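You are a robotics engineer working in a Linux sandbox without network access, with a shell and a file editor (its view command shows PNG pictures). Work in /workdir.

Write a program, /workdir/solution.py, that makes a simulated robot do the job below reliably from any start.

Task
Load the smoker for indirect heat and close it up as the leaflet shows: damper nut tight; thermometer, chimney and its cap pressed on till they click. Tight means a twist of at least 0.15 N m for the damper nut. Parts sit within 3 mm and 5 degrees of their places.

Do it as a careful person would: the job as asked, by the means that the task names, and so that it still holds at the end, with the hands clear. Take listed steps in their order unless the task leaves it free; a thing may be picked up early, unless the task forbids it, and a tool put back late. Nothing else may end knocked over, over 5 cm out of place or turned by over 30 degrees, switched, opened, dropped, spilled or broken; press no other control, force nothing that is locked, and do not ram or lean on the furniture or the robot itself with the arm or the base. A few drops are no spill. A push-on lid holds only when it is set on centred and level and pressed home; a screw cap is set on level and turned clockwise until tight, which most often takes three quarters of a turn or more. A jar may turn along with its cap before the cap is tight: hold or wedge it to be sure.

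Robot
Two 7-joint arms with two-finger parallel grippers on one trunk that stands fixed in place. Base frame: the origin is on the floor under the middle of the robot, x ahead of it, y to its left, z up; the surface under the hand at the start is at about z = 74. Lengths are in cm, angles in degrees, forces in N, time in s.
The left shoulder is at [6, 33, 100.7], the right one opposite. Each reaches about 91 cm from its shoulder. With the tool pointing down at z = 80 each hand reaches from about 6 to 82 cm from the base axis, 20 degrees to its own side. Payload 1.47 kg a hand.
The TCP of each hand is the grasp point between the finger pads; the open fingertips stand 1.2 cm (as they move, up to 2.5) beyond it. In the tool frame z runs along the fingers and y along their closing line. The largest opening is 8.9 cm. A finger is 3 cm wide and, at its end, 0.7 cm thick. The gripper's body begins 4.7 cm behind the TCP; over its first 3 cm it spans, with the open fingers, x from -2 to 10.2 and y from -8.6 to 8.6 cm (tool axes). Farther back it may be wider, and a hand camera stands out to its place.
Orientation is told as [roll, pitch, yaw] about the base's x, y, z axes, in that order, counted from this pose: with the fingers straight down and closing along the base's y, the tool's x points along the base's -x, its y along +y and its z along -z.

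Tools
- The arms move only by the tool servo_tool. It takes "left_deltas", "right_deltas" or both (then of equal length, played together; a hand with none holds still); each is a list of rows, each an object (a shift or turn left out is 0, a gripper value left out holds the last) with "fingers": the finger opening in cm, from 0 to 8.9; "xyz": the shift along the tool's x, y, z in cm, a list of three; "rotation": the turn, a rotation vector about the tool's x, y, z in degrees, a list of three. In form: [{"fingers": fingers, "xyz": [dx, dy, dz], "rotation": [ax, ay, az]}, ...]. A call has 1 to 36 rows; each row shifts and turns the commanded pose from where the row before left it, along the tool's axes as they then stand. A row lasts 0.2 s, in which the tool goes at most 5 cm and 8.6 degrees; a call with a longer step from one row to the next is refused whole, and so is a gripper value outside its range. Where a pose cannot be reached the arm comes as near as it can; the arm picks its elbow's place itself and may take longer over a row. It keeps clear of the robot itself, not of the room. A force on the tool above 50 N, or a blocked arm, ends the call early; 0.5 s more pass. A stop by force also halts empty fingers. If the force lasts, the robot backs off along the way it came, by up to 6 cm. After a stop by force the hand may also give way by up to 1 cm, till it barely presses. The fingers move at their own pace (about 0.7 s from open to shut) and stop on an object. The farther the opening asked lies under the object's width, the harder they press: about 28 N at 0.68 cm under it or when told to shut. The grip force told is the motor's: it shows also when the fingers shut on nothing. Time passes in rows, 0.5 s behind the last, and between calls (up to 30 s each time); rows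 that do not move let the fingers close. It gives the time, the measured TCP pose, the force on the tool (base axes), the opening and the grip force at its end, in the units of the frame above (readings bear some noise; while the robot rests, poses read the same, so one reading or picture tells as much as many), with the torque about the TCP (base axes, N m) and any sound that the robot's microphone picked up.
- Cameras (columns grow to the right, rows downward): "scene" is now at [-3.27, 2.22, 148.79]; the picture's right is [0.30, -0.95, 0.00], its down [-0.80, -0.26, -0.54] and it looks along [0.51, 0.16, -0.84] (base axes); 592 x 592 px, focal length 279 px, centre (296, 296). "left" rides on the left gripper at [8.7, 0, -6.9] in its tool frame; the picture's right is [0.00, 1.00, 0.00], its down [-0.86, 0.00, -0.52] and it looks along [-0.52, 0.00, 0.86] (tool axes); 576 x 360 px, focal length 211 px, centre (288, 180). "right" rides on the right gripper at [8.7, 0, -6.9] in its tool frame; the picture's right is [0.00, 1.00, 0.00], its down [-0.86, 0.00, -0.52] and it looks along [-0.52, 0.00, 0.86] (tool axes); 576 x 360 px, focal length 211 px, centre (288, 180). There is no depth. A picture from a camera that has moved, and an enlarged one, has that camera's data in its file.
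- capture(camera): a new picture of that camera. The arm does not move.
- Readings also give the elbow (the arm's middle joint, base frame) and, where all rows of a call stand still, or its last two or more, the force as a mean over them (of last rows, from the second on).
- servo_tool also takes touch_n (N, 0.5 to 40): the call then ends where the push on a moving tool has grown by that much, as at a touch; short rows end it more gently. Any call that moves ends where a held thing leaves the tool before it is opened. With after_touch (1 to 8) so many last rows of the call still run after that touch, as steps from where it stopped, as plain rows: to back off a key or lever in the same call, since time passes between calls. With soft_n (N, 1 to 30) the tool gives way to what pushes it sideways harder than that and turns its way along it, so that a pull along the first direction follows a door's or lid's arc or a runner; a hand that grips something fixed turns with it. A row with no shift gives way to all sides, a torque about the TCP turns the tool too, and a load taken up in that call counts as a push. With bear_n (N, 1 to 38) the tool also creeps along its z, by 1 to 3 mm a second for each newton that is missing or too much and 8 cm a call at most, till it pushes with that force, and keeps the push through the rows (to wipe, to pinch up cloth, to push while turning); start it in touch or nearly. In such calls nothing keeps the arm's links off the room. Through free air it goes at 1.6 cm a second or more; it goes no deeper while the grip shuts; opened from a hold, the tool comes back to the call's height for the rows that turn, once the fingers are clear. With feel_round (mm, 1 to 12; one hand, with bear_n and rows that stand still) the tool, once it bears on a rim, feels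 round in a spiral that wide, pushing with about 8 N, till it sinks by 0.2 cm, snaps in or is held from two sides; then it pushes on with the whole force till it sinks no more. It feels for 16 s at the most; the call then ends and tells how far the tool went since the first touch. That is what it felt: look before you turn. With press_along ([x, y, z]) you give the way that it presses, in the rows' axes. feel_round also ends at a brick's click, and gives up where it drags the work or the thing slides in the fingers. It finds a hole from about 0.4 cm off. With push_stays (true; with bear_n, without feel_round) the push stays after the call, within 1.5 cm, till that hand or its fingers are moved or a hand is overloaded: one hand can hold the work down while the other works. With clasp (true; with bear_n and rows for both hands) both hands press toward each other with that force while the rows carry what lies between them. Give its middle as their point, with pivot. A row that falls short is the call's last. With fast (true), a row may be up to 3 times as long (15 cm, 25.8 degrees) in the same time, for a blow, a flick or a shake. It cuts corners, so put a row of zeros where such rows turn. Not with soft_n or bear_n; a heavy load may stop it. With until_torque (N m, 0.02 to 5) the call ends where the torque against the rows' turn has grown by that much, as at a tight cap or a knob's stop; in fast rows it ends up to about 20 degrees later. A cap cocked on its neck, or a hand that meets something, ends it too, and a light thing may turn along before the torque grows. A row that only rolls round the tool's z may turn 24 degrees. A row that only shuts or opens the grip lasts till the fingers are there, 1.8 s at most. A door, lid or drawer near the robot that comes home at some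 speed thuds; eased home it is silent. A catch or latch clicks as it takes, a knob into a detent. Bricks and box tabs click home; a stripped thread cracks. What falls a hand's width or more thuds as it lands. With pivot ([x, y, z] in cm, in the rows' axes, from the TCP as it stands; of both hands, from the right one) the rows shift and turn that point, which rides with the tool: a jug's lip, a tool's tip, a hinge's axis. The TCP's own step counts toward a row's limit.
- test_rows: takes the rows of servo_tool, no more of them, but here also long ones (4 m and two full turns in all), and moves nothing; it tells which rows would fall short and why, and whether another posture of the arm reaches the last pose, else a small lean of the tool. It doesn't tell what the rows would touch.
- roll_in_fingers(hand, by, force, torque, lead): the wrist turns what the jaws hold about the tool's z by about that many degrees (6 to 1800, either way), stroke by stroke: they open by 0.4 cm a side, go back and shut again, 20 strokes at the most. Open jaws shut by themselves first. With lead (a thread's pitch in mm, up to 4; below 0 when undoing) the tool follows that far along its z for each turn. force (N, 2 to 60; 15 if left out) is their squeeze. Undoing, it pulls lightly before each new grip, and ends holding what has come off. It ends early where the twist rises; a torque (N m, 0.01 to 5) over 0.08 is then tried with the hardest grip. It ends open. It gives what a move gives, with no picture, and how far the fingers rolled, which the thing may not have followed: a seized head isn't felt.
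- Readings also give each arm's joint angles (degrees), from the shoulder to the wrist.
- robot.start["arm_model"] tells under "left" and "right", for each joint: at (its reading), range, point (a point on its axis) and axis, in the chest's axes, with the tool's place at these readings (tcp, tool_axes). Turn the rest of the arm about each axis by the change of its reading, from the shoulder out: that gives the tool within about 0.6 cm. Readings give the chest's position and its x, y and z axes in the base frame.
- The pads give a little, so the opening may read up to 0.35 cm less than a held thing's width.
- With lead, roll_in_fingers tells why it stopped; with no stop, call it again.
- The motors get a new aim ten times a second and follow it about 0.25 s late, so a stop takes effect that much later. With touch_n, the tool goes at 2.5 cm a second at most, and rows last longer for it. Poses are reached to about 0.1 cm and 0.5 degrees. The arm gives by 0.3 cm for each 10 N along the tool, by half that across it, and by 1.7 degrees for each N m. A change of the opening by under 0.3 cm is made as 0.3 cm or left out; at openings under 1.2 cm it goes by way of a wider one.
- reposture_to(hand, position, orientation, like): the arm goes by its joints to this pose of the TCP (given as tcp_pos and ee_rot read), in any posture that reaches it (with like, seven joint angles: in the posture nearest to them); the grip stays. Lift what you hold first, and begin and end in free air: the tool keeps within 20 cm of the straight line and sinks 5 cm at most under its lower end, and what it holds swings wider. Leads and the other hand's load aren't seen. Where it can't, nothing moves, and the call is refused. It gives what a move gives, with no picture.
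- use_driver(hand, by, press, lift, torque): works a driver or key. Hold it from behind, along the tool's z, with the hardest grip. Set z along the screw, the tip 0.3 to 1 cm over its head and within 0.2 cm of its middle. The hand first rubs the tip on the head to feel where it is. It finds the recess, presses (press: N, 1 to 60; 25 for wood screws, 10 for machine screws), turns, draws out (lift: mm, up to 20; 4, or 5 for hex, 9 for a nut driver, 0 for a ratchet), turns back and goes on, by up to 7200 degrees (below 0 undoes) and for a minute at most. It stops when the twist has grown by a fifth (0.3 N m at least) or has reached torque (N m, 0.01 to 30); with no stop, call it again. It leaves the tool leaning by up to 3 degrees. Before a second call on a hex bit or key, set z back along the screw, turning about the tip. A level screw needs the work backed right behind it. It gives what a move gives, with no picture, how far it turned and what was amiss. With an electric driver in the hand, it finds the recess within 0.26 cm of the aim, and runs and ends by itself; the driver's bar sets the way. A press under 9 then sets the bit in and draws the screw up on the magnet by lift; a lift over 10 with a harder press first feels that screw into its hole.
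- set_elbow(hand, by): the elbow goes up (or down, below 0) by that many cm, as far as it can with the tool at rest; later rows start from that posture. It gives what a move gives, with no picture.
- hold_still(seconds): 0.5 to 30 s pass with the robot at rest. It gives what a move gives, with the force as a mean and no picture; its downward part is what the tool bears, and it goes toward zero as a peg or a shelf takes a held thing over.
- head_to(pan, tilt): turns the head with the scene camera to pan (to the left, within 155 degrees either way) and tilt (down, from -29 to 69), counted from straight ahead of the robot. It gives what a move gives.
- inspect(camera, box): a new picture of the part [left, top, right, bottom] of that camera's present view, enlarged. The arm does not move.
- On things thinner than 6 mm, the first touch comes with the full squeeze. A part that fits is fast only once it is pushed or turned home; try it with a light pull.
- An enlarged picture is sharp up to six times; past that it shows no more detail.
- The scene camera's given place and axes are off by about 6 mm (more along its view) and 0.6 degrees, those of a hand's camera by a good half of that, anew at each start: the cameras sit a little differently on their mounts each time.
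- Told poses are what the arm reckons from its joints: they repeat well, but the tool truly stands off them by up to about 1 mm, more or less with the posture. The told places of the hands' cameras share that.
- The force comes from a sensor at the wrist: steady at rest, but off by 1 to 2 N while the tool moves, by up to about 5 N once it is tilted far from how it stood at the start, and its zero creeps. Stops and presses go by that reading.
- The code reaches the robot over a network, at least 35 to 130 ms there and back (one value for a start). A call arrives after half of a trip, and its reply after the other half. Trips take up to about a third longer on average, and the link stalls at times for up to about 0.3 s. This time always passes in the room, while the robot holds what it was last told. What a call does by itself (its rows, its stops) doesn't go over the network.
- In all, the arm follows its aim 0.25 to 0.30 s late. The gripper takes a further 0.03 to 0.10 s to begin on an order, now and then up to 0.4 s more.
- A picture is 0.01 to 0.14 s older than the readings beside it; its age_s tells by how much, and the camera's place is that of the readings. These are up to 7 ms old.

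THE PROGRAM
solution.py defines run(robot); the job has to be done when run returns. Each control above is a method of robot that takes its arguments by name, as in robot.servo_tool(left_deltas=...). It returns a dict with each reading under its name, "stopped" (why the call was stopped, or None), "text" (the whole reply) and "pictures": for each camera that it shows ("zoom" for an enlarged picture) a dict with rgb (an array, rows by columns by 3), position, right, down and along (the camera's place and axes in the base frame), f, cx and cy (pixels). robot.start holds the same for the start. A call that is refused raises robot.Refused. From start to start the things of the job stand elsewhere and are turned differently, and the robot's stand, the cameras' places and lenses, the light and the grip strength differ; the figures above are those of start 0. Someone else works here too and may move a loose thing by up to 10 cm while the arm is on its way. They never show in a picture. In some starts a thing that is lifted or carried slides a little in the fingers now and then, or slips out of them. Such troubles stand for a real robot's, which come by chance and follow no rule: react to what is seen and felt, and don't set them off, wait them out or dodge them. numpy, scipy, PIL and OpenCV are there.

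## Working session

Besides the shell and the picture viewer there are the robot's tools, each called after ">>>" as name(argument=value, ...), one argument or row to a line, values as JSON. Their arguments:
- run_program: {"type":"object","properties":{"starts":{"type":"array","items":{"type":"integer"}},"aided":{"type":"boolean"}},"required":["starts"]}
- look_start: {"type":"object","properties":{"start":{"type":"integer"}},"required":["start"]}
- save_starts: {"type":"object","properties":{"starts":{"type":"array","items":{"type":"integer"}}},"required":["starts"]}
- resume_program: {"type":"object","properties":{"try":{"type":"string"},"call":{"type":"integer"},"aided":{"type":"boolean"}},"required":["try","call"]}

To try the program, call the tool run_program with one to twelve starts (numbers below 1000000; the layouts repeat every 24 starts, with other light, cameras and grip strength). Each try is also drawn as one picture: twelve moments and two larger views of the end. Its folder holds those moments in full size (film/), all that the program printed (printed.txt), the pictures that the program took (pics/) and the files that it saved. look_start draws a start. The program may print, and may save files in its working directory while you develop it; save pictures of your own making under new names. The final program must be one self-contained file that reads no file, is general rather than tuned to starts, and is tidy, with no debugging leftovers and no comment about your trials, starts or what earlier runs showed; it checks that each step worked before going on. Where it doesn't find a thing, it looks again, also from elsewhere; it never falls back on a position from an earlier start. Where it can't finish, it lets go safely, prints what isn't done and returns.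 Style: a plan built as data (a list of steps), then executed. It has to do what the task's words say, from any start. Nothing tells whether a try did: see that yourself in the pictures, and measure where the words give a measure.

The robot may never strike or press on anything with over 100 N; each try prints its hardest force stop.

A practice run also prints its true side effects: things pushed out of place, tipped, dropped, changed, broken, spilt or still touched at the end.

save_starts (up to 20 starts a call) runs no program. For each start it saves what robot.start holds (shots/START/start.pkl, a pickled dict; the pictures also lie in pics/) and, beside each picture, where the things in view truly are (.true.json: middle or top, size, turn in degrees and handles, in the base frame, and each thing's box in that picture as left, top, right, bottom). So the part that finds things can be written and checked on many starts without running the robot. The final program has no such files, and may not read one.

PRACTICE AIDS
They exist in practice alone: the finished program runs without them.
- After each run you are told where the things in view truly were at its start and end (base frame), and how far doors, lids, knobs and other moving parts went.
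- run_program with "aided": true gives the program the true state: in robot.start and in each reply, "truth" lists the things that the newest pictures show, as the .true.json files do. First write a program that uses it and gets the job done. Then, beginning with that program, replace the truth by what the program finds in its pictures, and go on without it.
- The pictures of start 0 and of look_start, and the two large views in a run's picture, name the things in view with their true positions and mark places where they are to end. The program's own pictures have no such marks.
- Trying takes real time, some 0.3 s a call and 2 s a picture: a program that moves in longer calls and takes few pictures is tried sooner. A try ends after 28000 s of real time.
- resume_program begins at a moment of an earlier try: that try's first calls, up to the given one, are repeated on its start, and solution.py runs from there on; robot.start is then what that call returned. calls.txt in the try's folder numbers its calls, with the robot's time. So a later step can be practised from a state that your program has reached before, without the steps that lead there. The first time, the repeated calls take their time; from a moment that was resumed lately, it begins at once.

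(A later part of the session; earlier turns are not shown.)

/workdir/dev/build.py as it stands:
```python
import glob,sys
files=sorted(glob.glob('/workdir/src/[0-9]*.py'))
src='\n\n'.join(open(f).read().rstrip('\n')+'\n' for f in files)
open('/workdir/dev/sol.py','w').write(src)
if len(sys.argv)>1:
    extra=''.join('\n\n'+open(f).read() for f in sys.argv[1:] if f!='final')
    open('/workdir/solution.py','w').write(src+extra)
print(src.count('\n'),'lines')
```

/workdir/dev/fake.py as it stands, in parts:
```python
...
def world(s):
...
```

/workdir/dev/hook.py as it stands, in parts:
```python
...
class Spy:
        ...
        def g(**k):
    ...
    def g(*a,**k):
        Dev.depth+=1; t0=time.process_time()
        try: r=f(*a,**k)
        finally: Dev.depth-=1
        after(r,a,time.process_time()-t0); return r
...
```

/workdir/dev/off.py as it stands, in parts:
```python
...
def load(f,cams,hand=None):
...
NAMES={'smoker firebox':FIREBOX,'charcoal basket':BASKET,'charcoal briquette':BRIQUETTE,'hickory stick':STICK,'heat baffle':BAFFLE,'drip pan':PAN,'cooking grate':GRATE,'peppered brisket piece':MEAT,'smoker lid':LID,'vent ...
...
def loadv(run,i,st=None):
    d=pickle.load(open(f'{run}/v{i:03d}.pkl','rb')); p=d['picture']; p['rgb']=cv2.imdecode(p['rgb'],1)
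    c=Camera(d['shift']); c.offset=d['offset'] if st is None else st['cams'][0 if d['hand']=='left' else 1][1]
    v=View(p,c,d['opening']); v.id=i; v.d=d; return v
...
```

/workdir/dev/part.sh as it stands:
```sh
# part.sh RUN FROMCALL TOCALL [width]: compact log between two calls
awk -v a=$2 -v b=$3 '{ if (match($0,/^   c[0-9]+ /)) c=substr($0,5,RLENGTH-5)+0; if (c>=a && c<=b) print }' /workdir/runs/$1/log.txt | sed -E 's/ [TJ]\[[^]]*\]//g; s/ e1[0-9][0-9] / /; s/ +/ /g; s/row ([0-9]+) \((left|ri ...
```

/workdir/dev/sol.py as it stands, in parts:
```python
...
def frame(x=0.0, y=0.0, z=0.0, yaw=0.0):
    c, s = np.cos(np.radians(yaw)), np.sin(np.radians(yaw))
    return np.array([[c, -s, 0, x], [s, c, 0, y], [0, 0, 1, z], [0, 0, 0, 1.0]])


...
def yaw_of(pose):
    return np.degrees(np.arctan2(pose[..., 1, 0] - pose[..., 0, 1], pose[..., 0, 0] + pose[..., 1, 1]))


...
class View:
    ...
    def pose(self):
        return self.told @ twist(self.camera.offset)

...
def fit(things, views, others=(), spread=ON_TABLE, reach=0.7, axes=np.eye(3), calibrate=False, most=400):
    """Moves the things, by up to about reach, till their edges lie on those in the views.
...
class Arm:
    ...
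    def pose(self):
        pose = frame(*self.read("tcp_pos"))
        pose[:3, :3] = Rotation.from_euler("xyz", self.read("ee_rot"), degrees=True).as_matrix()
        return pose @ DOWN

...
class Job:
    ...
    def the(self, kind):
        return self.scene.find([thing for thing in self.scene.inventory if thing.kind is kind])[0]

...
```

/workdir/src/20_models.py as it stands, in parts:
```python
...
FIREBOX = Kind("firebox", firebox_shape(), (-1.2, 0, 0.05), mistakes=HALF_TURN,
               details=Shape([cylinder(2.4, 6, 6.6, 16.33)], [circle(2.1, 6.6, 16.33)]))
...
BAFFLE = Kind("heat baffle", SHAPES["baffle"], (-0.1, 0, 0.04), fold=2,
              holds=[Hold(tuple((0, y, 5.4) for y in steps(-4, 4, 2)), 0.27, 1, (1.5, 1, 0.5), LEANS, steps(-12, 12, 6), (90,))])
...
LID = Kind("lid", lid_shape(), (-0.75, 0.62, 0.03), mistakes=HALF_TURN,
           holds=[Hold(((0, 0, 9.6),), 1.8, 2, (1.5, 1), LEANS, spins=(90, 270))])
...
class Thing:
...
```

```bash
cd /workdir/dev; sed -n 40,70p off.py; cat > t4.py <<'EOF'
from off import *
fit([],[],[])
import os
for run,ids,st in (('037_start115',(178,179,180),'state27_2'),('037_start100',(318,319,320),'state27_2')):
    S=pickle.load(open(f'/workdir/runs/{run}/{st}.pkl','rb'))
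    K={k.name:k for k in NAMES.values()}
    T=[Thing(K[x[0]],x[1]) for x in S['things'] if x[0] in K and x[4]]
    V=[loadv(f'/workdir/runs/{run}/v{i:03d}.pkl') for i in ids]
    b=[t for t in T if t.kind is BAFFLE][0]; box=[t for t in T if t.kind is FIREBOX][0]
    G=[Thing(BAFFLE,b.pose),Thing(BAFFLE,box.pose@frame(0,0,2.9)),Thing(BAFFLE,frame(36,-15,74)),Thing(LID,box.pose@frame(0,0,11.5))]
    fit(G,V,[t for t in T if t is not b]); print([(g.middle,round(g.support,2)) for g in G])
EOF
python t4.py; cd ..; sh dev/part.sh 037_start100 82 108 200;  sh dev/part.sh 037_start100 177 215 200
```

```text
    return im
def loadv(run,i,st=None):
    d=pickle.load(open(f'{run}/v{i:03d}.pkl','rb')); p=d['picture']; p['rgb']=cv2.imdecode(p['rgb'],1)
    c=Camera(d['shift']); c.offset=d['offset'] if st is None else st['cams'][0 if d['hand']=='left' else 1][1]
    v=View(p,c,d['opening']); v.id=i; v.d=d; return v
KINDS={k.name:k for k in list(NAMES.values())+[BENCH]}
def things_of(v): return [Thing(KINDS[n],p) for n,p in v.d['things']]
 c86 162s l 17 p[41.49,-8.93,84.3] r[12.2,0.0,94.3] F[-0.3,-0.5,0.1] w6.05 g0.0 
 refit v29 briquette s0.77 n6 at[41.08 -9.01 75.4 ] yaw 4.2 tilt 0.0 d[0. 0. 0.]
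 c88 164s l 8 {'touch_n': 4} p[41.51,-9.02,81.29] r[12.2,0.0,94.3] F[-0.3,0.0,0.0] w6.05 g0.0 
 c89 165s l 4 {'touch_n': 4} p[41.48,-8.9,79.7] r[11.7,-0.1,94.3] F[-0.2,0.1,0.0] w6.05 g0.0 
 refit v30 briquette s0.75 n6 at[41.08 -9. 75.4 ] yaw 3.7 tilt 0.0 d[0.01 0.01 0. ]
 c91 167s l 2 p[41.52,-9.02,79.76] r[12.2,0.0,93.6] F[-0.2,-0.1,-0.2] w6.05 g0.1 
 c92 169s l 7 {'touch_n': 4} p[41.43,-8.95,77.22] r[11.7,0.4,93.5] F[-0.2,-0.3,0.0] w6.05 g0.0 
 c93 171s l 2 p[41.42,-8.95,77.25] r[11.7,0.4,93.6] F[-0.2,-0.2,0.0] w4.37 g15.9 
 c95 172s l 3 p[41.39,-8.92,78.25] r[11.7,0.4,93.6] F[0.0,-0.5,-0.1] w4.37 g16.6 
 c96 173s l 3 p[41.42,-8.96,81.28] r[11.7,0.4,93.6] F[-0.2,-0.5,-0.3] w4.37 g16.6 
 load v32 briquette at[-0. -0.15 1.89] s0.39 SLID d[-0.01 -0.15 0.01] r[0.1 3.8 0.1]
 c98 175s l 6 p[41.47,-8.9,88.59] r[11.7,0.4,93.6] F[-0.2,-0.2,-0.7] w4.37 g16.3 
 c100 178s l 7 p[41.25,-9.17,82.25] r[12.2,-3.7,93.6] F[-0.6,-0.5,-0.4] w4.37 g16.3 
 load v33 briquette at[-0. -0.15 1.89] s0.51 
 c102 179s l 2 p[41.4,-9.13,82.24] r[12.2,-3.7,93.6] F[-0.6,-0.3,-0.4] w4.37 g16.6 
 c103 180s l 2 p[41.39,-9.14,82.25] r[12.2,-3.7,93.6] F[-0.5,-0.5,-0.3] w4.37 g15.8 
 c104 186s l 25 {'touch_n': 3} p[41.18,-9.09,78.16] r[12.2,-3.7,93.6] F[-0.5,-0.3,-0.6] w4.37 g16.4 
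 c105 188s l 9 {'touch_n': 3} p[41.3,-9.1,77.31] r[12.2,-4.1,93.6] F[0.0,-0.5,0.0] w4.37 g16.5 row 7: TOUCH 
 c106 189s l 2 p[41.29,-9.09,77.31] r[12.2,-4.1,93.6] F[-0.1,-0.6,-0.3] w4.92 g0.1 
 c107 190s l 4 p[41.29,-9.09,79.35] r[12.2,-4.1,93.6] F[-0.2,-0.4,-0.1] w4.92 g0.1 
 c108 192s l 4 p[41.3,-9.07,85.34] r[12.2,-4.1,93.6] F[-0.6,-0.3,0.0] w4.92 g0.2 
 refit v34 briquette s0.81 n1 at[40.66 -8.71 75.4 ] yaw 3.5 tilt 0.0 d[-0.42 0.3 0. ]
Trying to put the briquette in its place: the briquette has slid too far in the fingers.
== step 3 put the briquette in its place call 109 t 192.0 real 215
 c181 285s l 18 p[33.14,31.26,84.47] r[-9.9,-10.1,171.1] F[0.2,-0.5,-0.3] w6.07 g0.0 
 refit v56 briquette s0.81 n4 at[32.85 31.6 75.59] yaw 81.3 tilt 1.9 d[-0.01 -0.01 0. ]
 c183 288s l 8 {'touch_n': 4} p[33.21,31.17,81.33] r[-10.4,-10.3,171.2] F[0.2,-0.6,-0.3] w6.07 g0.1 
 c184 290s l 4 {'touch_n': 4} p[33.13,31.27,79.92] r[-9.9,-10.2,170.6] F[0.1,-0.5,-0.4] w6.07 g0.1 
 refit v57 briquette GONE s0.10 n4 at[32.85 31.6 75.59] yaw 81.3 tilt 1.9 d[0. 0. 0.]
 c186 291s l 3 p[33.08,31.21,83.92] r[-10.1,-9.8,170.7] F[0.2,-0.6,-0.3] w6.07 g0.1 
 c188 294s l 12 p[40.04,31.88,94.21] r[0.1,1.2,160.2] F[-0.3,-0.7,-0.5] w8.88 g0.1 
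 c191 298s l 14 p[39.32,41.24,92.6] r[0.0,-11.0,-120.1] F[0.1,-0.6,-0.2] w8.88 g0.0 
 c194 302s l 12 p[30.39,41.35,92.6] r[0.1,-10.8,-60.3] F[0.1,-0.4,-0.1] w8.88 g0.1 
 refit v60,59,58 firebox s0.72 n6 at[58.15 12.28 81.44] yaw -1.5 tilt 0.0 d[ 0. 0. -0.]
 refit v60,58,59 briquette s0.85 n6 at[25.05 22.63 75.4 ] yaw 73.1 tilt 0.0 d[0.01 0.01 0. ]
 refit v60,58,59 briquette s0.82 n6 at[24.16 31.83 75.4 ] yaw 15.6 tilt 0.0 d[ 0.02 -0.01 0. ]
 refit v58,60,59 hickory stick s0.70 n6 at[36.97 9.31 75.18] yaw 161.1 tilt 0.0 d[ 0. 0.01 -0. ]
 refit v59,58,60 lid s0.75 n6 at[45.86 38.82 79.15] yaw -89.9 tilt 0.0 d[-0. -0.01 0. ]
 search 1 least 0.55 0.4s: briquette [33.2 41.35 75.4 ] yaw 76 tilt 0 sup 0.82
Trying to put the briquette in its place: the briquette is not where it was.
== step 4 put the briquette in its place call 195 t 301.7 real 311
 c197 307s l 15 p[47.75,17.38,91.03] r[0.1,-10.6,-79.5] F[-0.1,-0.4,-0.4] w8.88 g0.0 
 c200 311s l 12 p[52.41,15.73,91.07] r[0.0,-10.8,-140.3] F[-0.2,-0.6,-0.2] w8.88 g0.0 
 refit v61,62 charcoal basket s0.59 n6 at[48.34 12.54 79.86] yaw -1.4 tilt 0.0 d[-0.22 0. 0. ]
 c203 315s l 16 p[35.42,42.08,87.39] r[0.2,0.9,-160.0] F[-0.1,-0.8,-0.3] w8.88 g0.1 
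 c206 319s l 14 p[32.35,46.23,86.64] r[0.0,-10.6,-79.9] F[-0.1,-0.3,0.0] w8.88 g0.2 
 c209 326s l 30 p[32.77,38.92,87.32] r[0.0,1.0,80.1] F[0.0,-0.6,-0.2] w8.88 g0.0 
 freely v[63, 64, 65] 2.1s briquette [33.22 41.36 75.4 ] yaw 74 tilt 0 sup 0.68 
 choose 0.8s briquette [33.22 41.36 75.4 ] yaw 74 tilt 0 sup 0.68 None
Trying to put the briquette in its place: there is no way to grip the briquette.
== step 4 put the briquette in its place call 210 t 326.0 real 342
 c212 342s l 14 p[36.53,21.88,102.7] r[0.2,31.4,95.0] F[0.1,-0.6,-0.2] w8.88 g0.2 Traceback (most recent call last):
  File "/workdir/dev/t4.py", line 8, in <module>
    V=[loadv(f'/workdir/runs/{run}/v{i:03d}.pkl') for i in ids]
       ~~~~~^^^^^^^^^^^^^^^^^^^^^^^^^^^^^^^^^^^^^
TypeError: loadv() missing 1 required positional argument: 'i'
```

```bash
cd /workdir; sh dev/part.sh 037_start100 470 545 180; sh dev/part.sh 037_start112 726 770 180
```

```text
 c472 689s r 34 p[25.96,-52.05,110.06] r[0.2,0.2,-100.0] F[0.4,-0.4,-0.2] w8.83 g0.0 
 c473 693s r reposture_to {'position': [26.0,-52.0,110.0],'orientation': [0.0,0.0,-99.99999999999999],'like': [10,-50,-30,127,-23,97,-95]} p[26.04,-52.04,109.99] r[0.1,-0.1,-100.2]
 c475 700s l 27 p[51.06,17.42,88.44] r[0.1,-0.3,91.2] F[0.0,-1.0,-0.5] w0.0 g19.9 
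 c476 702s l 4 p[51.09,17.49,84.42] r[-0.1,0.2,91.2] F[0.0,-0.8,-0.6] w0.0 g19.5 
 c477 704s l 15 {'touch_n': 2.5} p[51.09,17.51,82.56] r[-0.1,0.2,91.2] F[-0.2,-1.0,0.1] w0.0 g19.5 row 12: TOUCH 
 c478 706s l 3 {'bear_n': 3} p[51.1,17.5,82.56] r[-0.1,0.1,91.2] F[-1.3,-0.6,3.7] w0.0 g21.8 
 c479 707s l 4 {'bear_n': 3} p[51.32,17.48,82.53] r[-0.2,0.0,89.0] F[-1.6,-0.4,4.0] w0.0 g21.7 
 c480 709s l 3 p[51.33,17.47,83.61] r[-0.2,0.0,89.1] F[-0.1,-1.0,-0.2] w0.0 g19.1 
 c481 710s l 4 p[51.38,17.56,88.62] r[0.1,0.2,89.1] F[-0.3,-1.1,-0.6] w0.0 g19.5 
 refit v151 briquette s0.72 n1 at[51.27 17.55 78.7 ] yaw -0.7 tilt 0.0 d[-0.02 0.06 0. ]
 c484 713s l 7 p[50.81,15.15,90.65] r[-0.2,1.1,79.8] F[0.0,-1.0,-0.5] w8.88 g0.0 
 c488 717s l 14 p[55.91,15.84,89.89] r[0.1,-10.9,160.3] F[-0.2,-1.0,-0.7] w8.88 g0.1 
 refit v151,152,153,154,155 charcoal basket s0.66 n5 at[48.56 12.53 79.86] yaw -1.5 tilt 0.0 d[-0.02 0.02 0. ]
 refit v151,152,153,154,155 briquette s0.58 n5 at[51.21 17.55 78.7 ] yaw -1.5 tilt 0.0 d[-0.08 0. 0. ]
 refit v151,152,153,154,155 briquette s0.71 n6 at[51.22 17.41 78.97] yaw -0.4 tilt 5.3 d[ 0.02 -0.14 0.27]
The briquette is 0.29 cm and 5.4 degrees off its place.
 c492 723s l 16 p[51.27,17.79,88.8] r[0.6,5.2,89.6] F[0.1,-1.2,-0.1] w0.0 g22.9 
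 c493 725s l 4 p[51.24,17.81,84.63] r[0.6,5.2,89.6] F[0.2,-0.9,-0.3] w0.0 g22.7 
 c494 728s l 15 {'touch_n': 2.5} p[51.24,17.73,82.65] r[0.6,5.2,89.6] F[-0.6,-0.8,0.1] w0.0 g22.3 row 13: TOUCH 
 c495 729s l 3 {'bear_n': 3} p[51.27,17.72,82.64] r[0.4,5.2,89.7] F[0.1,-0.6,3.1] w0.0 g22.2 
 c496 730s l 3 {'bear_n': 3} p[51.31,17.78,82.65] r[0.8,5.1,88.3] F[-1.2,-0.8,4.0] w0.0 g22.1 
 c497 732s l 3 p[51.36,17.81,83.7] r[0.8,5.2,88.3] F[-0.1,-0.8,-0.7] w0.0 g22.6 
 c498 733s l 4 p[51.34,17.8,88.73] r[0.8,5.2,88.3] F[-0.2,-1.0,-0.5] w0.0 g22.6 
 refit v156 briquette s0.77 n1 at[51.29 17.52 78.7 ] yaw -1.8 tilt 0.0 d[-0.02 0.03 -0. ]
 c501 737s l 7 p[50.85,15.11,90.66] r[-0.1,1.3,79.9] F[0.1,-1.2,-0.6] w8.88 g0.2 
 c505 741s l 14 p[55.87,15.88,89.87] r[0.0,-11.0,160.3] F[-0.1,-1.1,-0.9] w8.88 g0.1 
 refit v156,157,158,159,160 charcoal basket s0.66 n5 at[48.57 12.54 79.86] yaw -1.5 tilt 0.0 d[0.01 0.01 0. ]
 refit v156,157,158,159,160 briquette s0.59 n5 at[51.27 17.51 78.7 ] yaw -2.2 tilt 0.0 d[-0.03 -0.02 0. ]
 refit v156,157,158,159,160 briquette s0.73 n6 at[51.25 17.44 78.93] yaw -0.9 tilt 5.5 d[-0.02 -0.07 0.23]
The briquette is 0.25 cm and 5.6 degrees off its place.
 c509 746s l 16 p[51.42,17.79,88.76] r[2.3,5.1,89.0] F[0.2,-0.9,-0.6] w0.0 g22.6 
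 c510 748s l 4 p[51.39,17.82,84.53] r[2.3,5.1,89.1] F[-0.2,-1.2,-0.5] w0.0 g22.6 
 c511 751s l 14 {'touch_n': 2.5} p[51.48,17.73,82.65] r[2.3,5.1,89.1] F[-0.1,-1.4,-0.2] w0.0 g22.7 row 12: TOUCH 
 c512 752s l 3 {'bear_n': 3} p[51.48,17.72,82.65] r[2.1,5.0,89.1] F[-0.4,-0.9,3.0] w0.0 g22.5 
 c513 753s l 3 {'bear_n': 3} p[51.65,17.86,82.68] r[2.5,5.1,88.6] F[-1.3,-1.0,3.9] w0.0 g22.9 
 c514 755s l 3 p[51.55,17.87,83.7] r[2.6,5.1,88.6] F[-0.1,-0.9,-0.7] w0.0 g22.9 
 c515 756s l 4 p[51.52,17.79,88.67] r[2.6,5.1,88.6] F[0.2,-1.2,-0.8] w0.0 g22.8 
 refit v161 briquette s0.74 n1 at[51.33 17.57 78.7 ] yaw -2.1 tilt 0.0 d[ 0.01 0.06 -0. ]
 c518 760s l 7 p[50.95,15.16,90.73] r[0.0,1.0,80.0] F[0.0,-1.1,-0.5] w8.88 g0.0 
 c522 763s l 14 p[55.9,15.95,89.82] r[0.0,-10.8,160.3] F[0.0,-1.2,-0.9] w8.88 g0.1 
 refit v161,162,163,164,165 charcoal basket s0.65 n5 at[48.57 12.53 79.86] yaw -1.5 tilt 0.0 d[ 0. -0.01 0. ]
 refit v161,162,163,164,165 briquette s0.58 n5 at[51.25 17.58 78.7 ] yaw -2.7 tilt 0.0 d[-0.08 0.02 0. ]
 refit v161,162,163,164,165 briquette s0.70 n6 at[51.28 17.47 78.93] yaw -1.7 tilt 4.5 d[ 0.03 -0.11 0.23]
The briquette is 0.23 cm and 4.6 degrees off its place.
 c526 769s l 16 p[51.38,17.74,88.84] r[0.9,4.5,88.2] F[0.0,-1.1,-0.6] w0.0 g22.0 
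 c527 771s l 4 p[51.31,17.77,84.53] r[0.9,4.4,88.3] F[0.0,-1.1,-0.9] w0.0 g22.8 
 c528 774s l 14 {'touch_n': 2.5} p[51.38,17.84,82.64] r[0.9,4.4,88.3] F[0.4,-1.2,-0.3] w0.0 g23.1 row 11: TOUCH 
 c529 775s l 3 {'bear_n': 3} p[51.43,17.83,82.63] r[0.8,4.4,88.3] F[-1.3,-0.8,3.7] w0.0 g22.5 
 c530 776s l 2 {'bear_n': 3} p[51.44,17.91,82.65] r[0.8,4.4,88.3] F[-0.9,-1.0,3.5] w0.0 g22.4 
 c531 777s l 3 p[51.41,17.92,83.66] r[0.9,4.5,88.3] F[0.1,-1.1,-0.9] w0.0 g22.3 
 c532 778s l 4 p[51.41,17.85,88.69] r[0.9,4.5,88.3] F[0.1,-1.2,-0.8] w0.0 g22.9 
 refit v166 briquette s0.70 n1 at[51.36 17.55 78.7 ] yaw -1.9 tilt 0.0 d[0.04 0.06 0. ]
 c535 782s l 7 p[51.01,15.12,90.65] r[0.4,1.2,80.1] F[0.1,-1.2,-0.7] w8.88 g0.2 
 c539 786s l 14 p[55.96,15.91,89.94] r[-0.2,-10.6,160.2] F[0.1,-1.1,-0.8] w8.88 g0.1 
 refit v166,167,168,169,170 charcoal basket s0.67 n5 at[48.58 12.52 79.86] yaw -1.5 tilt 0.0 d[ 0.01 -0.01 0. ]
 refit v166,167,168,169,170 briquette s0.59 n5 at[51.33 17.55 78.7 ] yaw -2.2 tilt 0.0 d[-0.04 0.01 0. ]
 refit v166,167,168,169,170 briquette s0.72 n6 at[51.31 17.45 78.93] yaw -1.3 tilt 3.6 d[-0.02 -0.1 0.23]
The briquette is 0.24 cm and 3.6 degrees off its place.
== step 8 put the briquette in its place call 541 t 785.8 real 739
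 choose 0.2s briquette [59.48 28.12 75.4 ] yaw -3 tilt 0 sup 0.91 left cost 10.68 open 5.5 drop 1.46 tilts 12/12/0 tip[-0.05 -0.09 0.91] to [51.06 7.42 77.3 ]
 c545 793s l 22 p[59.68,28.48,84.22] r[-6.0,-10.0,-92.9] F[0.2,-1.2,-0.6] w5.47 g0.1 
 refit v171 briquette s0.74 n6 at[59.48 28.12 75.4 ] yaw -2.6 tilt 0.0 d[ 0. -0. -0.]
 c728 1027s l 20 p[67.94,7.48,86.38] r[-0.3,15.9,179.7] F[0.9,0.5,-0.5] w8.88 g0.1 
 c731 1032s l 22 p[66.82,5.86,86.13] r[-0.4,1.0,39.9] F[0.7,0.3,-0.6] w8.88 g0.1 
 c734 1040s l 36 p[66.94,17.56,91.34] r[-0.3,-10.8,-80.2] F[0.9,0.2,-0.5] w8.88 g0.1 
 freely v[203, 204, 205] 2.3s vent damper [68.71 7.46 74.15] yaw 77 tilt 1 sup 0.61 
 choose 0.2s vent damper [68.71 7.46 74.15] yaw 77 tilt 1 sup 0.61 left cost 2.37 open 6.9 drop 0.00 tilts 1/0/0 tip[0. 0. 0.55] to [48.25 26.05 91.7 ]
 c739 1051s l 36 p[64.49,7.82,90.68] r[-0.2,-0.6,70.2] F[1.1,0.6,-0.8] w6.86 g0.0 
 c740 1053s l 7 p[68.75,7.47,83.48] r[0.3,-1.1,63.0] F[0.7,0.7,-0.6] w6.86 g0.0 
 refit v206 vent damper s0.63 n4 at[68.72 7.47 74.15] yaw 77.4 tilt 0.8 d[0.01 0. 0. ]
 c742 1054s l 2 p[68.72,7.42,83.54] r[-0.1,-0.8,62.5] F[0.8,0.6,-0.6] w6.86 g0.0 
 c743 1056s l 8 {'touch_n': 4} p[68.78,7.47,80.63] r[0.1,-0.6,62.2] F[0.7,0.5,-0.5] w6.86 g0.0 
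 c744 1058s l 4 {'touch_n': 4} p[68.65,7.43,79.03] r[0.5,-0.9,62.2] F[0.7,0.6,-0.4] w6.86 g0.1 
 refit v207 vent damper s0.65 n5 at[68.72 7.47 74.15] yaw 77.5 tilt 0.8 d[-0. 0. 0.]
 c746 1060s l 7 {'touch_n': 4} p[68.67,7.45,76.51] r[0.2,-0.6,62.7] F[0.9,0.2,-0.6] w6.86 g0.0 
 c747 1061s l 2 p[68.82,7.38,76.89] r[-0.1,-0.5,62.7] F[0.4,0.6,3.1] w4.49 g0.1 
 c748 1063s l 2 p[68.71,7.45,76.6] r[0.2,-0.9,62.7] F[0.9,0.3,-0.2] w6.86 g0.1 
 c749 1064s l 3 p[68.73,7.46,80.66] r[0.2,-0.9,62.7] F[0.8,0.4,-0.6] w6.86 g0.1 
 c751 1068s l 15 p[68.82,12.85,94.76] r[0.1,31.3,120.0] F[0.8,0.5,-0.7] w8.88 g0.1 
 c754 1072s l 17 p[57.2,4.52,98.8] r[0.1,-10.8,19.7] F[0.8,0.4,-0.6] w8.88 g0.1 
 c757 1080s l 36 p[65.42,16.31,93.24] r[4.5,-9.3,-82.1] F[1.3,0.7,-0.1] w8.88 g0.1 
 c758 1082s l 5 p[66.15,17.38,92.8] r[0.0,-10.8,-59.9] F[0.9,0.6,-0.4] w8.88 g0.0 
 refit v208,210,209 thermometer s0.53 n6 at[70.83 11.1 75.55] yaw 0.4 tilt 0.0 d[ 0.06 -0.02 0. ]
 refit v209,208,210 chimney cap s0.60 n6 at[67.31 -8.58 76.51] yaw 5.7 tilt 4.9 d[-0.01 -0. -0. ]
 search 1 least 0.55 0.6s: 
 search 1 least 0.43 0.6s: vent damper [69.28 7.06 74.4 ] yaw 78 tilt 0 sup 0.46
 hunt v[208, 209, 210] 4.8s: vent damper [ 65.79 -12.9 77.73] yaw 45 tilt 57 sup 0.32
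 c761 1092s l 15 p[68.7,6.58,86.58] r[0.1,16.3,-140.0] F[0.8,0.5,-0.2] w8.88 g0.0 
 c764 1100s l 35 p[67.41,5.47,86.41] r[0.1,1.6,40.1] F[0.9,0.5,-0.5] w8.88 g0.0 
 c767 1104s l 17 p[68.79,7.56,86.65] r[-0.2,16.3,139.9] F[0.8,0.6,-0.5] w8.88 g0.1 
 freely v[211, 212, 213] 1.7s vent damper [69.45 7.09 74.14] yaw 77 tilt 2 sup 0.61 
Trying to put the vent damper in its place: the vent damper was not gripped as it should be.
== step 38 put the vent damper in its place call 768 t 1103.8 real 1060
 c770 1110s l 16 p[53.61,14.21,110.12] r[0.2,1.1,140.1] F[1.1,0.5,-0.5] w8.88 g0.1 
```

```bash
cd /workdir/dev; sed -i "s|loadv(f'/workdir/runs/{run}/v{i:03d}.pkl')|loadv(f'/workdir/runs/{run}',i)|" t4.py; python t4.py; cat > t5.py <<'EOF'
from dry import *
for s in range(24):
    job=world(s); b=job.the(FIREBOX); print(s,round(yaw_of(b.pose)),b.pose[:2,3].round(),end=' | ')
EOF
python t5.py
```

```text
[(array([57.01,  0.55, 80.07]), np.float64(0.69)), (array([57.06,  1.18, 80.07]), np.float64(0.67)), (array([ 35.83, -14.68,  77.17]), np.float64(0.11)), (array([57.02,  1.67, 90.65]), np.float64(0.28))]
[(array([50.77, 11.05, 80.07]), np.float64(0.69)), (array([50.73, 12.03, 80.07]), np.float64(0.74)), (array([ 35.31, -15.11,  77.17]), np.float64(0.05)), (array([51.17, 12.56, 90.65]), np.float64(0.26))]
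0 -90 [50. 13.] | 1 -91 [56. 17.] | 2 -93 [57. 19.] | 3 -90 [51.  3.] | 4 -1 [56. 12.] | 5 -90 [51. 13.] | 6 -89 [45. 18.] | 7 14 [61. 11.] | 8 -90 [50. 18.] | 9 -90 [55. 13.] | 10 -90 [51. 13.] | 11 -90 [50.  3.] | 12 -90 [57.  9.] | 13 -88 [48.  9.] | 14 -89 [68. 12.] | 15 -90 [46.  8.] | 16 -86 [52. 18.] | 17 -89 [51. 17.] | 18 -90 [55.  8.] | 19 -7 [61.  1.] | 20 -89 [56.  2.] | 21 -90 [50.  3.] | 22 -89 [51.  2.] | 23 -87 [48. 20.] | 
```

```bash
cd /workdir/dev; python build.py hook.py e0.py; timeout 100 python dry.py 9 2>&1 | tail -3
```

```text
2748 lines
9 24s rows 5065 reach briqu o0 t24; stick l c7.2 t25/0; cup l c8.6 t23/23; dampe r c8.4 t30/30; STAGE@42 therm r c3.2 t12/45; reach cap o0.0 t10 
```

>>> run_program(
  starts=[103,124,140,104],
  aided=false,
)

```text
start 103: the program ran to its end; ended at 2104 s after 1260 calls; force stops 0; side effects: none; picture: runs/038_start103/film.png
truly, at the start (base frame, cm): smoker firebox middle [63.3, 11.7, 80.1], turned 15.0 degrees; charcoal basket middle [33.1, 48.6, 77.0], turned -8.0 degrees; charcoal briquette middle [29.8, 36.3, 75.4], turned -87.0 degrees; charcoal briquette middle [28.5, 29.9, 75.4], turned 175.0 degrees; charcoal briquette middle [28.2, 20.6, 75.4], turned -79.0 degrees; charcoal briquette middle [38.3, 35.1, 75.4], turned -85.0 degrees; charcoal briquette middle [36.5, 29.0, 75.4], turned -89.0 degrees; charcoal briquette middle [36.6, 22.0, 75.4], turned 107.0 degrees; hickory stick middle [30.0, 11.9, 75.2], turned -18.0 degrees; hickory stick middle [40.3, 12.1, 75.2], turned -172.0 degrees; heat baffle middle [35.9, -5.8, 77.2], turned 3.0 degrees; drip pan middle [31.7, -24.2, 76.1], turned -3.0 degrees; cooking grate middle [50.3, -21.8, 75.9], turned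 -90.0 degrees; peppered brisket piece middle [28.8, -6.4, 76.0], turned 4.0 degrees; smoker lid middle [52.3, 42.7, 79.2], turned -90.0 degrees; vent damper middle [83.3, -17.4, 74.4], turned -77.0 degrees
truly, at the end (base frame, cm): smoker firebox middle [58.8, 11.7, 80.1], turned 13.0 degrees; smoker lid middle [56.6, 11.3, 90.7], turned 13.0 degrees; vent damper middle [49.3, 9.8, 92.1], turned 14.0 degrees; grease cup middle [72.4, 14.8, 80.4], turned -47.0 degrees; damper nut middle [49.2, 9.7, 93.3], turned -150.0 degrees; lid thermometer middle [63.9, 8.7, 93.5], turned 16.0 degrees; chimney pipe middle [64.3, 17.2, 94.3], turned -175.0 degrees; chimney cap middle [64.3, 17.2, 97.8], turned -126.0 degrees; black lead middle [50.0, -47.5, 74.3]; white lead middle [50.0, -59.7, 74.3]

start 124: the program ran to its end; ended at 2168 s after 1330 calls; force stops 0; side effects: none; picture: runs/038_start124/film.png
truly, at the start (base frame, cm): smoker firebox middle [58.3, 12.3, 80.1], turned -1.0 degrees; charcoal basket middle [28.1, 45.2, 77.0], turned 14.0 degrees; charcoal briquette middle [24.3, 31.9, 75.4], turned -74.0 degrees; charcoal briquette middle [25.2, 22.7, 75.4], turned -107.0 degrees; charcoal briquette middle [41.2, -8.9, 75.4], turned 94.0 degrees; charcoal briquette middle [32.9, 31.6, 75.4], turned -99.0 degrees; charcoal briquette middle [26.0, 13.0, 75.4], turned -63.0 degrees; charcoal briquette middle [59.6, 28.1, 75.4], turned -3.0 degrees; hickory stick middle [24.8, 3.1, 75.2], turned -9.0 degrees; hickory stick middle [37.1, 9.3, 75.2], turned -19.0 degrees; heat baffle middle [31.8, -10.7, 77.2], turned 0.0 degrees; drip pan middle [28.1, -32.3, 76.1], turned 0.0 degrees; cooking grate middle [45.3, -26.8,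 75.9], turned -90.0 degrees; peppered brisket piece middle [24.9, -14.1, 76.0], turned 11.0 degrees; smoker lid middle [46.0, 38.8, 79.2], turned -90.0 degrees; vent damper middle [51.4, -7.3, 74.4], turned 130.0 degrees
truly, at the end (base frame, cm): smoker firebox middle [53.9, 12.3, 80.1], turned -1.0 degrees; smoker lid middle [51.5, 12.4, 90.7], turned -1.0 degrees; vent damper middle [44.0, 12.5, 92.1], turned 89.0 degrees; damper nut middle [44.0, 12.5, 93.3], turned 129.0 degrees; lid thermometer middle [58.1, 8.1, 93.5], turned 37.0 degrees; chimney pipe middle [60.4, 16.2, 94.3], turned -164.0 degrees; chimney cap middle [60.4, 16.2, 97.8], turned 62.0 degrees; black lead middle [45.0, -52.5, 74.3]; white lead middle [45.0, -64.7, 74.3]

start 140: the program ran to its end; ended at 1342 s after 880 calls; force stops 0; side effects: none; picture: runs/038_start140/film.png
truly, at the start (base frame, cm): smoker firebox middle [56.6, 0.0, 80.1], turned -89.0 degrees; charcoal basket middle [38.3, 46.8, 77.0], turned -3.0 degrees; charcoal briquette middle [35.0, 30.7, 75.4], turned -68.0 degrees; charcoal briquette middle [34.9, 21.8, 75.4], turned 173.0 degrees; charcoal briquette middle [42.3, 12.3, 75.4], turned -18.0 degrees; charcoal briquette middle [42.5, 29.4, 75.4], turned -81.0 degrees; charcoal briquette middle [42.0, 19.6, 75.4], turned -79.0 degrees; hickory stick middle [35.4, 3.3, 75.2], turned 0.0 degrees; hickory stick middle [43.2, 1.5, 75.2], turned -2.0 degrees; heat baffle middle [43.4, -13.3, 77.2], turned 3.0 degrees; drip pan middle [37.1, -35.2, 76.1], turned 8.0 degrees; cooking grate middle [55.3, -31.8, 75.9], turned -90.0 degrees; peppered brisket piece middle [34.8, -16.6, 76.0], turned -17.0 degrees; smoker lid middle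 [56.0, 33.8, 79.2], turned -90.0 degrees; vent damper middle [74.0, -20.6, 74.9], turned -54.0 degrees; grease cup middle [81.3, 39.5, 76.2], turned -34.0 degrees
truly, at the end (base frame, cm): smoker firebox middle [56.6, 0.0, 80.1], turned -89.0 degrees; charcoal basket middle [56.5, -4.7, 79.9], turned -89.0 degrees; charcoal briquette middle [56.6, -7.2, 78.7], turned -87.0 degrees; charcoal briquette middle [51.5, -7.5, 78.7], turned -179.0 degrees; charcoal briquette middle [51.3, -2.2, 78.7], turned -179.0 degrees; charcoal briquette middle [56.3, -2.2, 78.7], turned -178.0 degrees; charcoal briquette middle [61.6, -7.2, 78.7], turned -88.0 degrees; charcoal briquette middle [61.5, -2.0, 78.7], turned -89.0 degrees; hickory stick middle [56.5, -7.3, 81.3], turned -88.0 degrees; hickory stick middle [56.3, -2.0, 81.3], turned -87.0 degrees; heat baffle middle [56.5, 2.4, 80.1], turned 91.0 degrees; drip pan middle [56.4, 9.5, 79.0], turned -89.0 degrees; cooking grate middle [55.3, -31.8, 75.9], turned -90.0 degrees; peppered brisket piece middle [39.5, -35.9, 76.0], turned 0.0 degrees; smoker lid middle [59.3, 34.3, 79.2], turned 0.0 degrees; vent damper middle [74.0, -20.6, 74.9], turned -54.0 degrees

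start 104: the program ran to its end; ended at 2018 s after 1188 calls; force stops 0; side effects: none; picture: runs/038_start104/film.png
truly, at the start (base frame, cm): smoker firebox middle [50.5, 15.6, 80.1], turned -90.0 degrees; charcoal basket middle [31.0, 55.9, 77.0], turned 1.0 degrees; charcoal briquette middle [28.5, 41.5, 75.4], turned 177.0 degrees; charcoal briquette middle [36.1, 34.4, 75.4], turned 21.0 degrees; charcoal briquette middle [28.2, 32.5, 75.4], turned -99.0 degrees; charcoal briquette middle [34.8, 41.8, 75.4], turned -97.0 degrees; charcoal briquette middle [35.3, 27.2, 75.4], turned -97.0 degrees; hickory stick middle [27.8, 13.0, 75.2], turned 5.0 degrees; hickory stick middle [34.5, 18.1, 75.2], turned -12.0 degrees; heat baffle middle [36.5, 0.9, 77.2], turned -4.0 degrees; drip pan middle [32.6, -21.4, 76.1], turned -11.0 degrees; cooking grate middle [51.1, -16.6, 75.9], turned -89.0 degrees; peppered brisket piece middle [29.7, -2.0, 76.0], turned 3.0 degrees; smoker lid middle [51.0, 48.8, 79.2], turned -90.0 degrees; vent damper middle [74.6, 10.9, 74.4], turned 166.0 degrees; grease cup middle [66.6, 39.1, 76.2], turned 157.0 degrees
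truly, at the end (base frame, cm): smoker firebox middle [50.5, 15.6, 80.1], turned -90.0 degrees; smoker lid middle [50.4, 18.1, 90.7], turned -90.0 degrees; vent damper middle [50.5, 25.6, 92.1], turned -180.0 degrees; grease cup middle [50.5, 1.6, 80.4], turned 164.0 degrees; damper nut middle [50.4, 25.6, 93.3], turned 20.0 degrees; lid thermometer middle [46.2, 11.5, 93.5], turned 35.0 degrees; chimney pipe middle [54.4, 9.3, 94.4], turned -104.0 degrees; chimney cap middle [81.7, 5.0, 75.8], turned 170.0 degrees; white lead middle [50.0, -54.7, 74.3]; black lead middle [50.0, -42.5, 74.3]
```

```bash
cd /workdir; sh dev/sm.sh "038_start*"
```

```text
#### 038_start103
|0 find parts c0 |1 baske c42 e0.4/0 |2 centre baske c74 |3 briqu c74 SLID e3.0/0 e2.4/2 e0.9/0 |4 briqu c143 e2.4/1 e1.1/2 |5 briqu c196 SLID SLID e1.2/2 |6 briqu c232 e0.6/0 |7 briqu c267 e2.6/0 e1.9/1 |8 briqu c318 SLID e1.0/4 e0.5/0 |9 bring stick c376 |10 bring pan c376 |11 bring baffl c376 |12 bring cup c376 SLID |13 bring grate c423 |14 bring brisk c423 |15 bring lid c423 |16 bring dampe c423 |17 bring nut c423 |18 bring therm c423 |19 bring pipe c423 |20 bring cap c423 |21 push back c423 SLID |22 centre baske c441 |23 stick c447 e0.7/1 |24 stick c475 e1.4/0 |25 pan c503 e2.3/0 |26 centre pan c549 |27 baffl c565 e0.1/0 |28 centre baffl c598 |29 cup c598 SLID e0.5/0 |30 grate c648 e0.6/0 |31 brisk c682 e0.4/0 |32 bring dampe c715 |33 bring nut c715 |34 bring therm c715 |35 bring pipe c715 |36 bring cap c715 |37 push back c715 |38 lid c715 SLID e2.2/0 |39 dampe c755 e1.1/1 |40 nut c802 e0.4/0 |41 tighten nut c839 |42 therm c854 e0.9/0 |43 press therm c900 
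   !Trying to press the thermometer home: the thermometer did not click.
 |43 press therm c915 |44 pipe c928 
   !Trying to put the chimney pipe in its place: the chimney pipe left the fingers.
 |44 pipe c988 e0.3/0 |45 stand up c1029 SLID SLID 
   !Trying to stand the chimney pipe the right way up: the chimney cap does not sit steadily on it.
 |45 stand up c1104 SLID 
   !The chimney cap goes 0.76 cm into the chimney pipe.
 |46 press pipe c1195 |47 cap c1208 e0.4/0 |48 press cap c1250 
   !END calls 1260 t 2104.4 real 2727

#### 038_start104
|0 find parts c0 |1 baske c32 
   !Trying to put the charcoal basket in its place: the charcoal basket was not gripped as it should be.
 |1 baske c61 e1.6/0 |2 centre baske c106 |3 briqu c106 SLID e1.5/1 |4 briqu c139 e1.7/0 |5 briqu c174 SLID e3.3/0 e1.2/0 |6 briqu c232 e1.4/2 |7 briqu c265 e1.5/2 |8 briqu c303 e1.2/2 |9 bring stick c339 |10 bring pan c339 |11 bring baffl c339 |12 bring cup c339 |13 bring grate c339 |14 bring brisk c339 |15 bring lid c339 |16 bring dampe c339 |17 bring nut c374 |18 bring therm c374 |19 bring pipe c374 |20 bring cap c374 |21 push back c374 |22 centre baske c374 |23 stick c374 e1.2/0 |24 stick c402 
   !Trying to put the hickory stick in its place: the hickory stick left the fingers.
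 |24 stick c427 SLID SLID e1.4/0 |25 pan c477 SLID e1.3/0 |26 centre pan c510 |27 baffl c510 e0.4/0 |28 centre baffl c542 |29 cup c542 SLID e0.8/0 |30 grate c582 e0.2/0 |31 brisk c613 
   !Trying to put the brisket in its place: the brisket left the fingers.
 |31 brisk c660 e0.8/1 |29 cup c724 e1.0/0 |32 bring dampe c760 |33 bring nut c760 |34 bring therm c760 |35 bring pipe c760 |36 bring cap c760 |37 push back c760 |38 lid c760 e0.3/0 |39 dampe c791 e0.4/0 |40 nut c826 e1.0/0 |41 tighten nut c868 |42 therm c883 e0.3/0 |43 press therm c926 |44 pipe c934 e0.4/0 |45 stand up c976 
   !Trying to stand the chimney pipe the right way up: the chimney cap left the fingers.
 |45 stand up c1020 
   !Trying to stand the chimney pipe the right way up: the chimney cap is not where it was.
 |45 stand up c1067 
   !Trying to stand the chimney pipe the right way up: there is no way to grip the chimney cap.
 |45 stand up c1116 
   !Trying to stand the chimney pipe the right way up: there is no way to grip the chimney cap.
 |45 stand up c1126 
   !Trying to stand the chimney pipe the right way up: there is no way to grip the chimney cap.
 |45 stand up c1139 
   !Trying to stand the chimney pipe the right way up: there is no way to grip the chimney cap.
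   !Not done: stand the chimney pipe the right way up.
   !END calls 1188 t 2018.0 real 2502

#### 038_start124
|0 find parts c0 |1 baske c32 
   !Trying to put the charcoal basket in its place: the charcoal basket is not where it was.
 |1 baske c62 e2.2/0 |2 centre baske c107 |3 briqu c140 e1.4/7 e0.9/0 |4 briqu c191 SLID e1.5/1 |5 briqu c225 e2.2/1 e1.1/1 |6 briqu c278 e0.5/0 |7 briqu c315 
   !Trying to put the briquette in its place: the briquette left the fingers.
 |7 briqu c346 SLID e1.4/2 |8 briqu c406 e3.4/0 e0.3/1 |9 bring stick c458 |10 bring pan c458 |11 bring baffl c458 |12 bring cup c458 SLID SLID |13 bring grate c501 |14 bring brisk c501 |15 bring lid c501 |16 bring dampe c501 |17 bring nut c501 |18 bring therm c501 |19 bring pipe c501 |20 bring cap c501 |21 push back c501 SLID |22 centre baske c518 |23 stick c540 e2.4/1 
   !Trying to put the hickory stick in its place: the hickory stick is off its place.
 |23 stick c572 SLID e2.9/0 
   !Trying to put the hickory stick in its place: the hickory stick is off its place.
 |23 stick c622 e2.7/0 |24 stick c675 e0.5/1 |25 pan c703 SLID e3.6/0 |26 centre pan c746 |27 baffl c761 e0.9/0 |28 centre baffl c798 |29 cup c798 e1.7/0 |30 grate c845 e1.3/0 |31 brisk c880 e0.3/0 |32 bring dampe c915 |33 bring nut c915 |34 bring therm c915 |35 bring pipe c915 |36 bring cap c915 |37 push back c915 |38 lid c915 e2.0/0 |39 dampe c953 SLID e1.0/0 |40 nut c990 e1.5/0 |41 tighten nut c1025 |42 therm c1037 e0.7/0 |43 press therm c1090 |44 pipe c1100 SLID e0.8/0 |45 stand up c1187 
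   !The chimney cap goes 0.78 cm into the chimney pipe.
 |46 press pipe c1242 |47 cap c1258 e0.6/0 |48 press cap c1320 
   !END calls 1330 t 2167.6 real 2666

#### 038_start140
|0 find parts c0 |1 baske c41 SLID e0.3/0 |2 centre baske c76 |3 briqu c76 e1.9/1 e0.3/0 |4 briqu c130 e0.2/1 |5 briqu c166 e1.0/1 |6 briqu c201 e1.6/0 |7 briqu c235 e1.4/0 |8 briqu c273 e3.9/1 e0.7/0 |9 bring stick c332 |10 bring pan c332 |11 bring baffl c332 |12 bring cup c332 |13 bring grate c332 |14 bring brisk c332 |15 bring lid c332 |16 bring dampe c332 |17 bring nut c332 |18 bring therm c332 |19 bring pipe c332 |20 bring cap c332 |21 push back c332 |22 centre baske c332 |23 stick c347 e0.5/1 |24 stick c373 SLID e0.8/2 |25 pan c397 SLID e2.5/1 |26 centre pan c438 |27 baffl c456 e0.7/0 |28 centre baffl c491 |29 cup c491 
   !Trying to put the grease cup in its place: the grease cup is not in its place.
 |29 cup c547 
   !Trying to put the grease cup in its place: there is no way to grip the grease cup.
 |29 cup c615 
   !Trying to put the grease cup in its place: there is no way to grip the grease cup.
 |29 cup c779 
   !Trying to put the grease cup in its place: there is no way to grip the grease cup.
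 |29 cup c794 
   !Trying to put the grease cup in its place: there is no way to grip the grease cup.
 |29 cup c809 
   !Trying to put the grease cup in its place: the grease cup is not where it was.
   !Not done: put the grease cup in its place.
   !END calls 880 t 1341.8 real 1510
```

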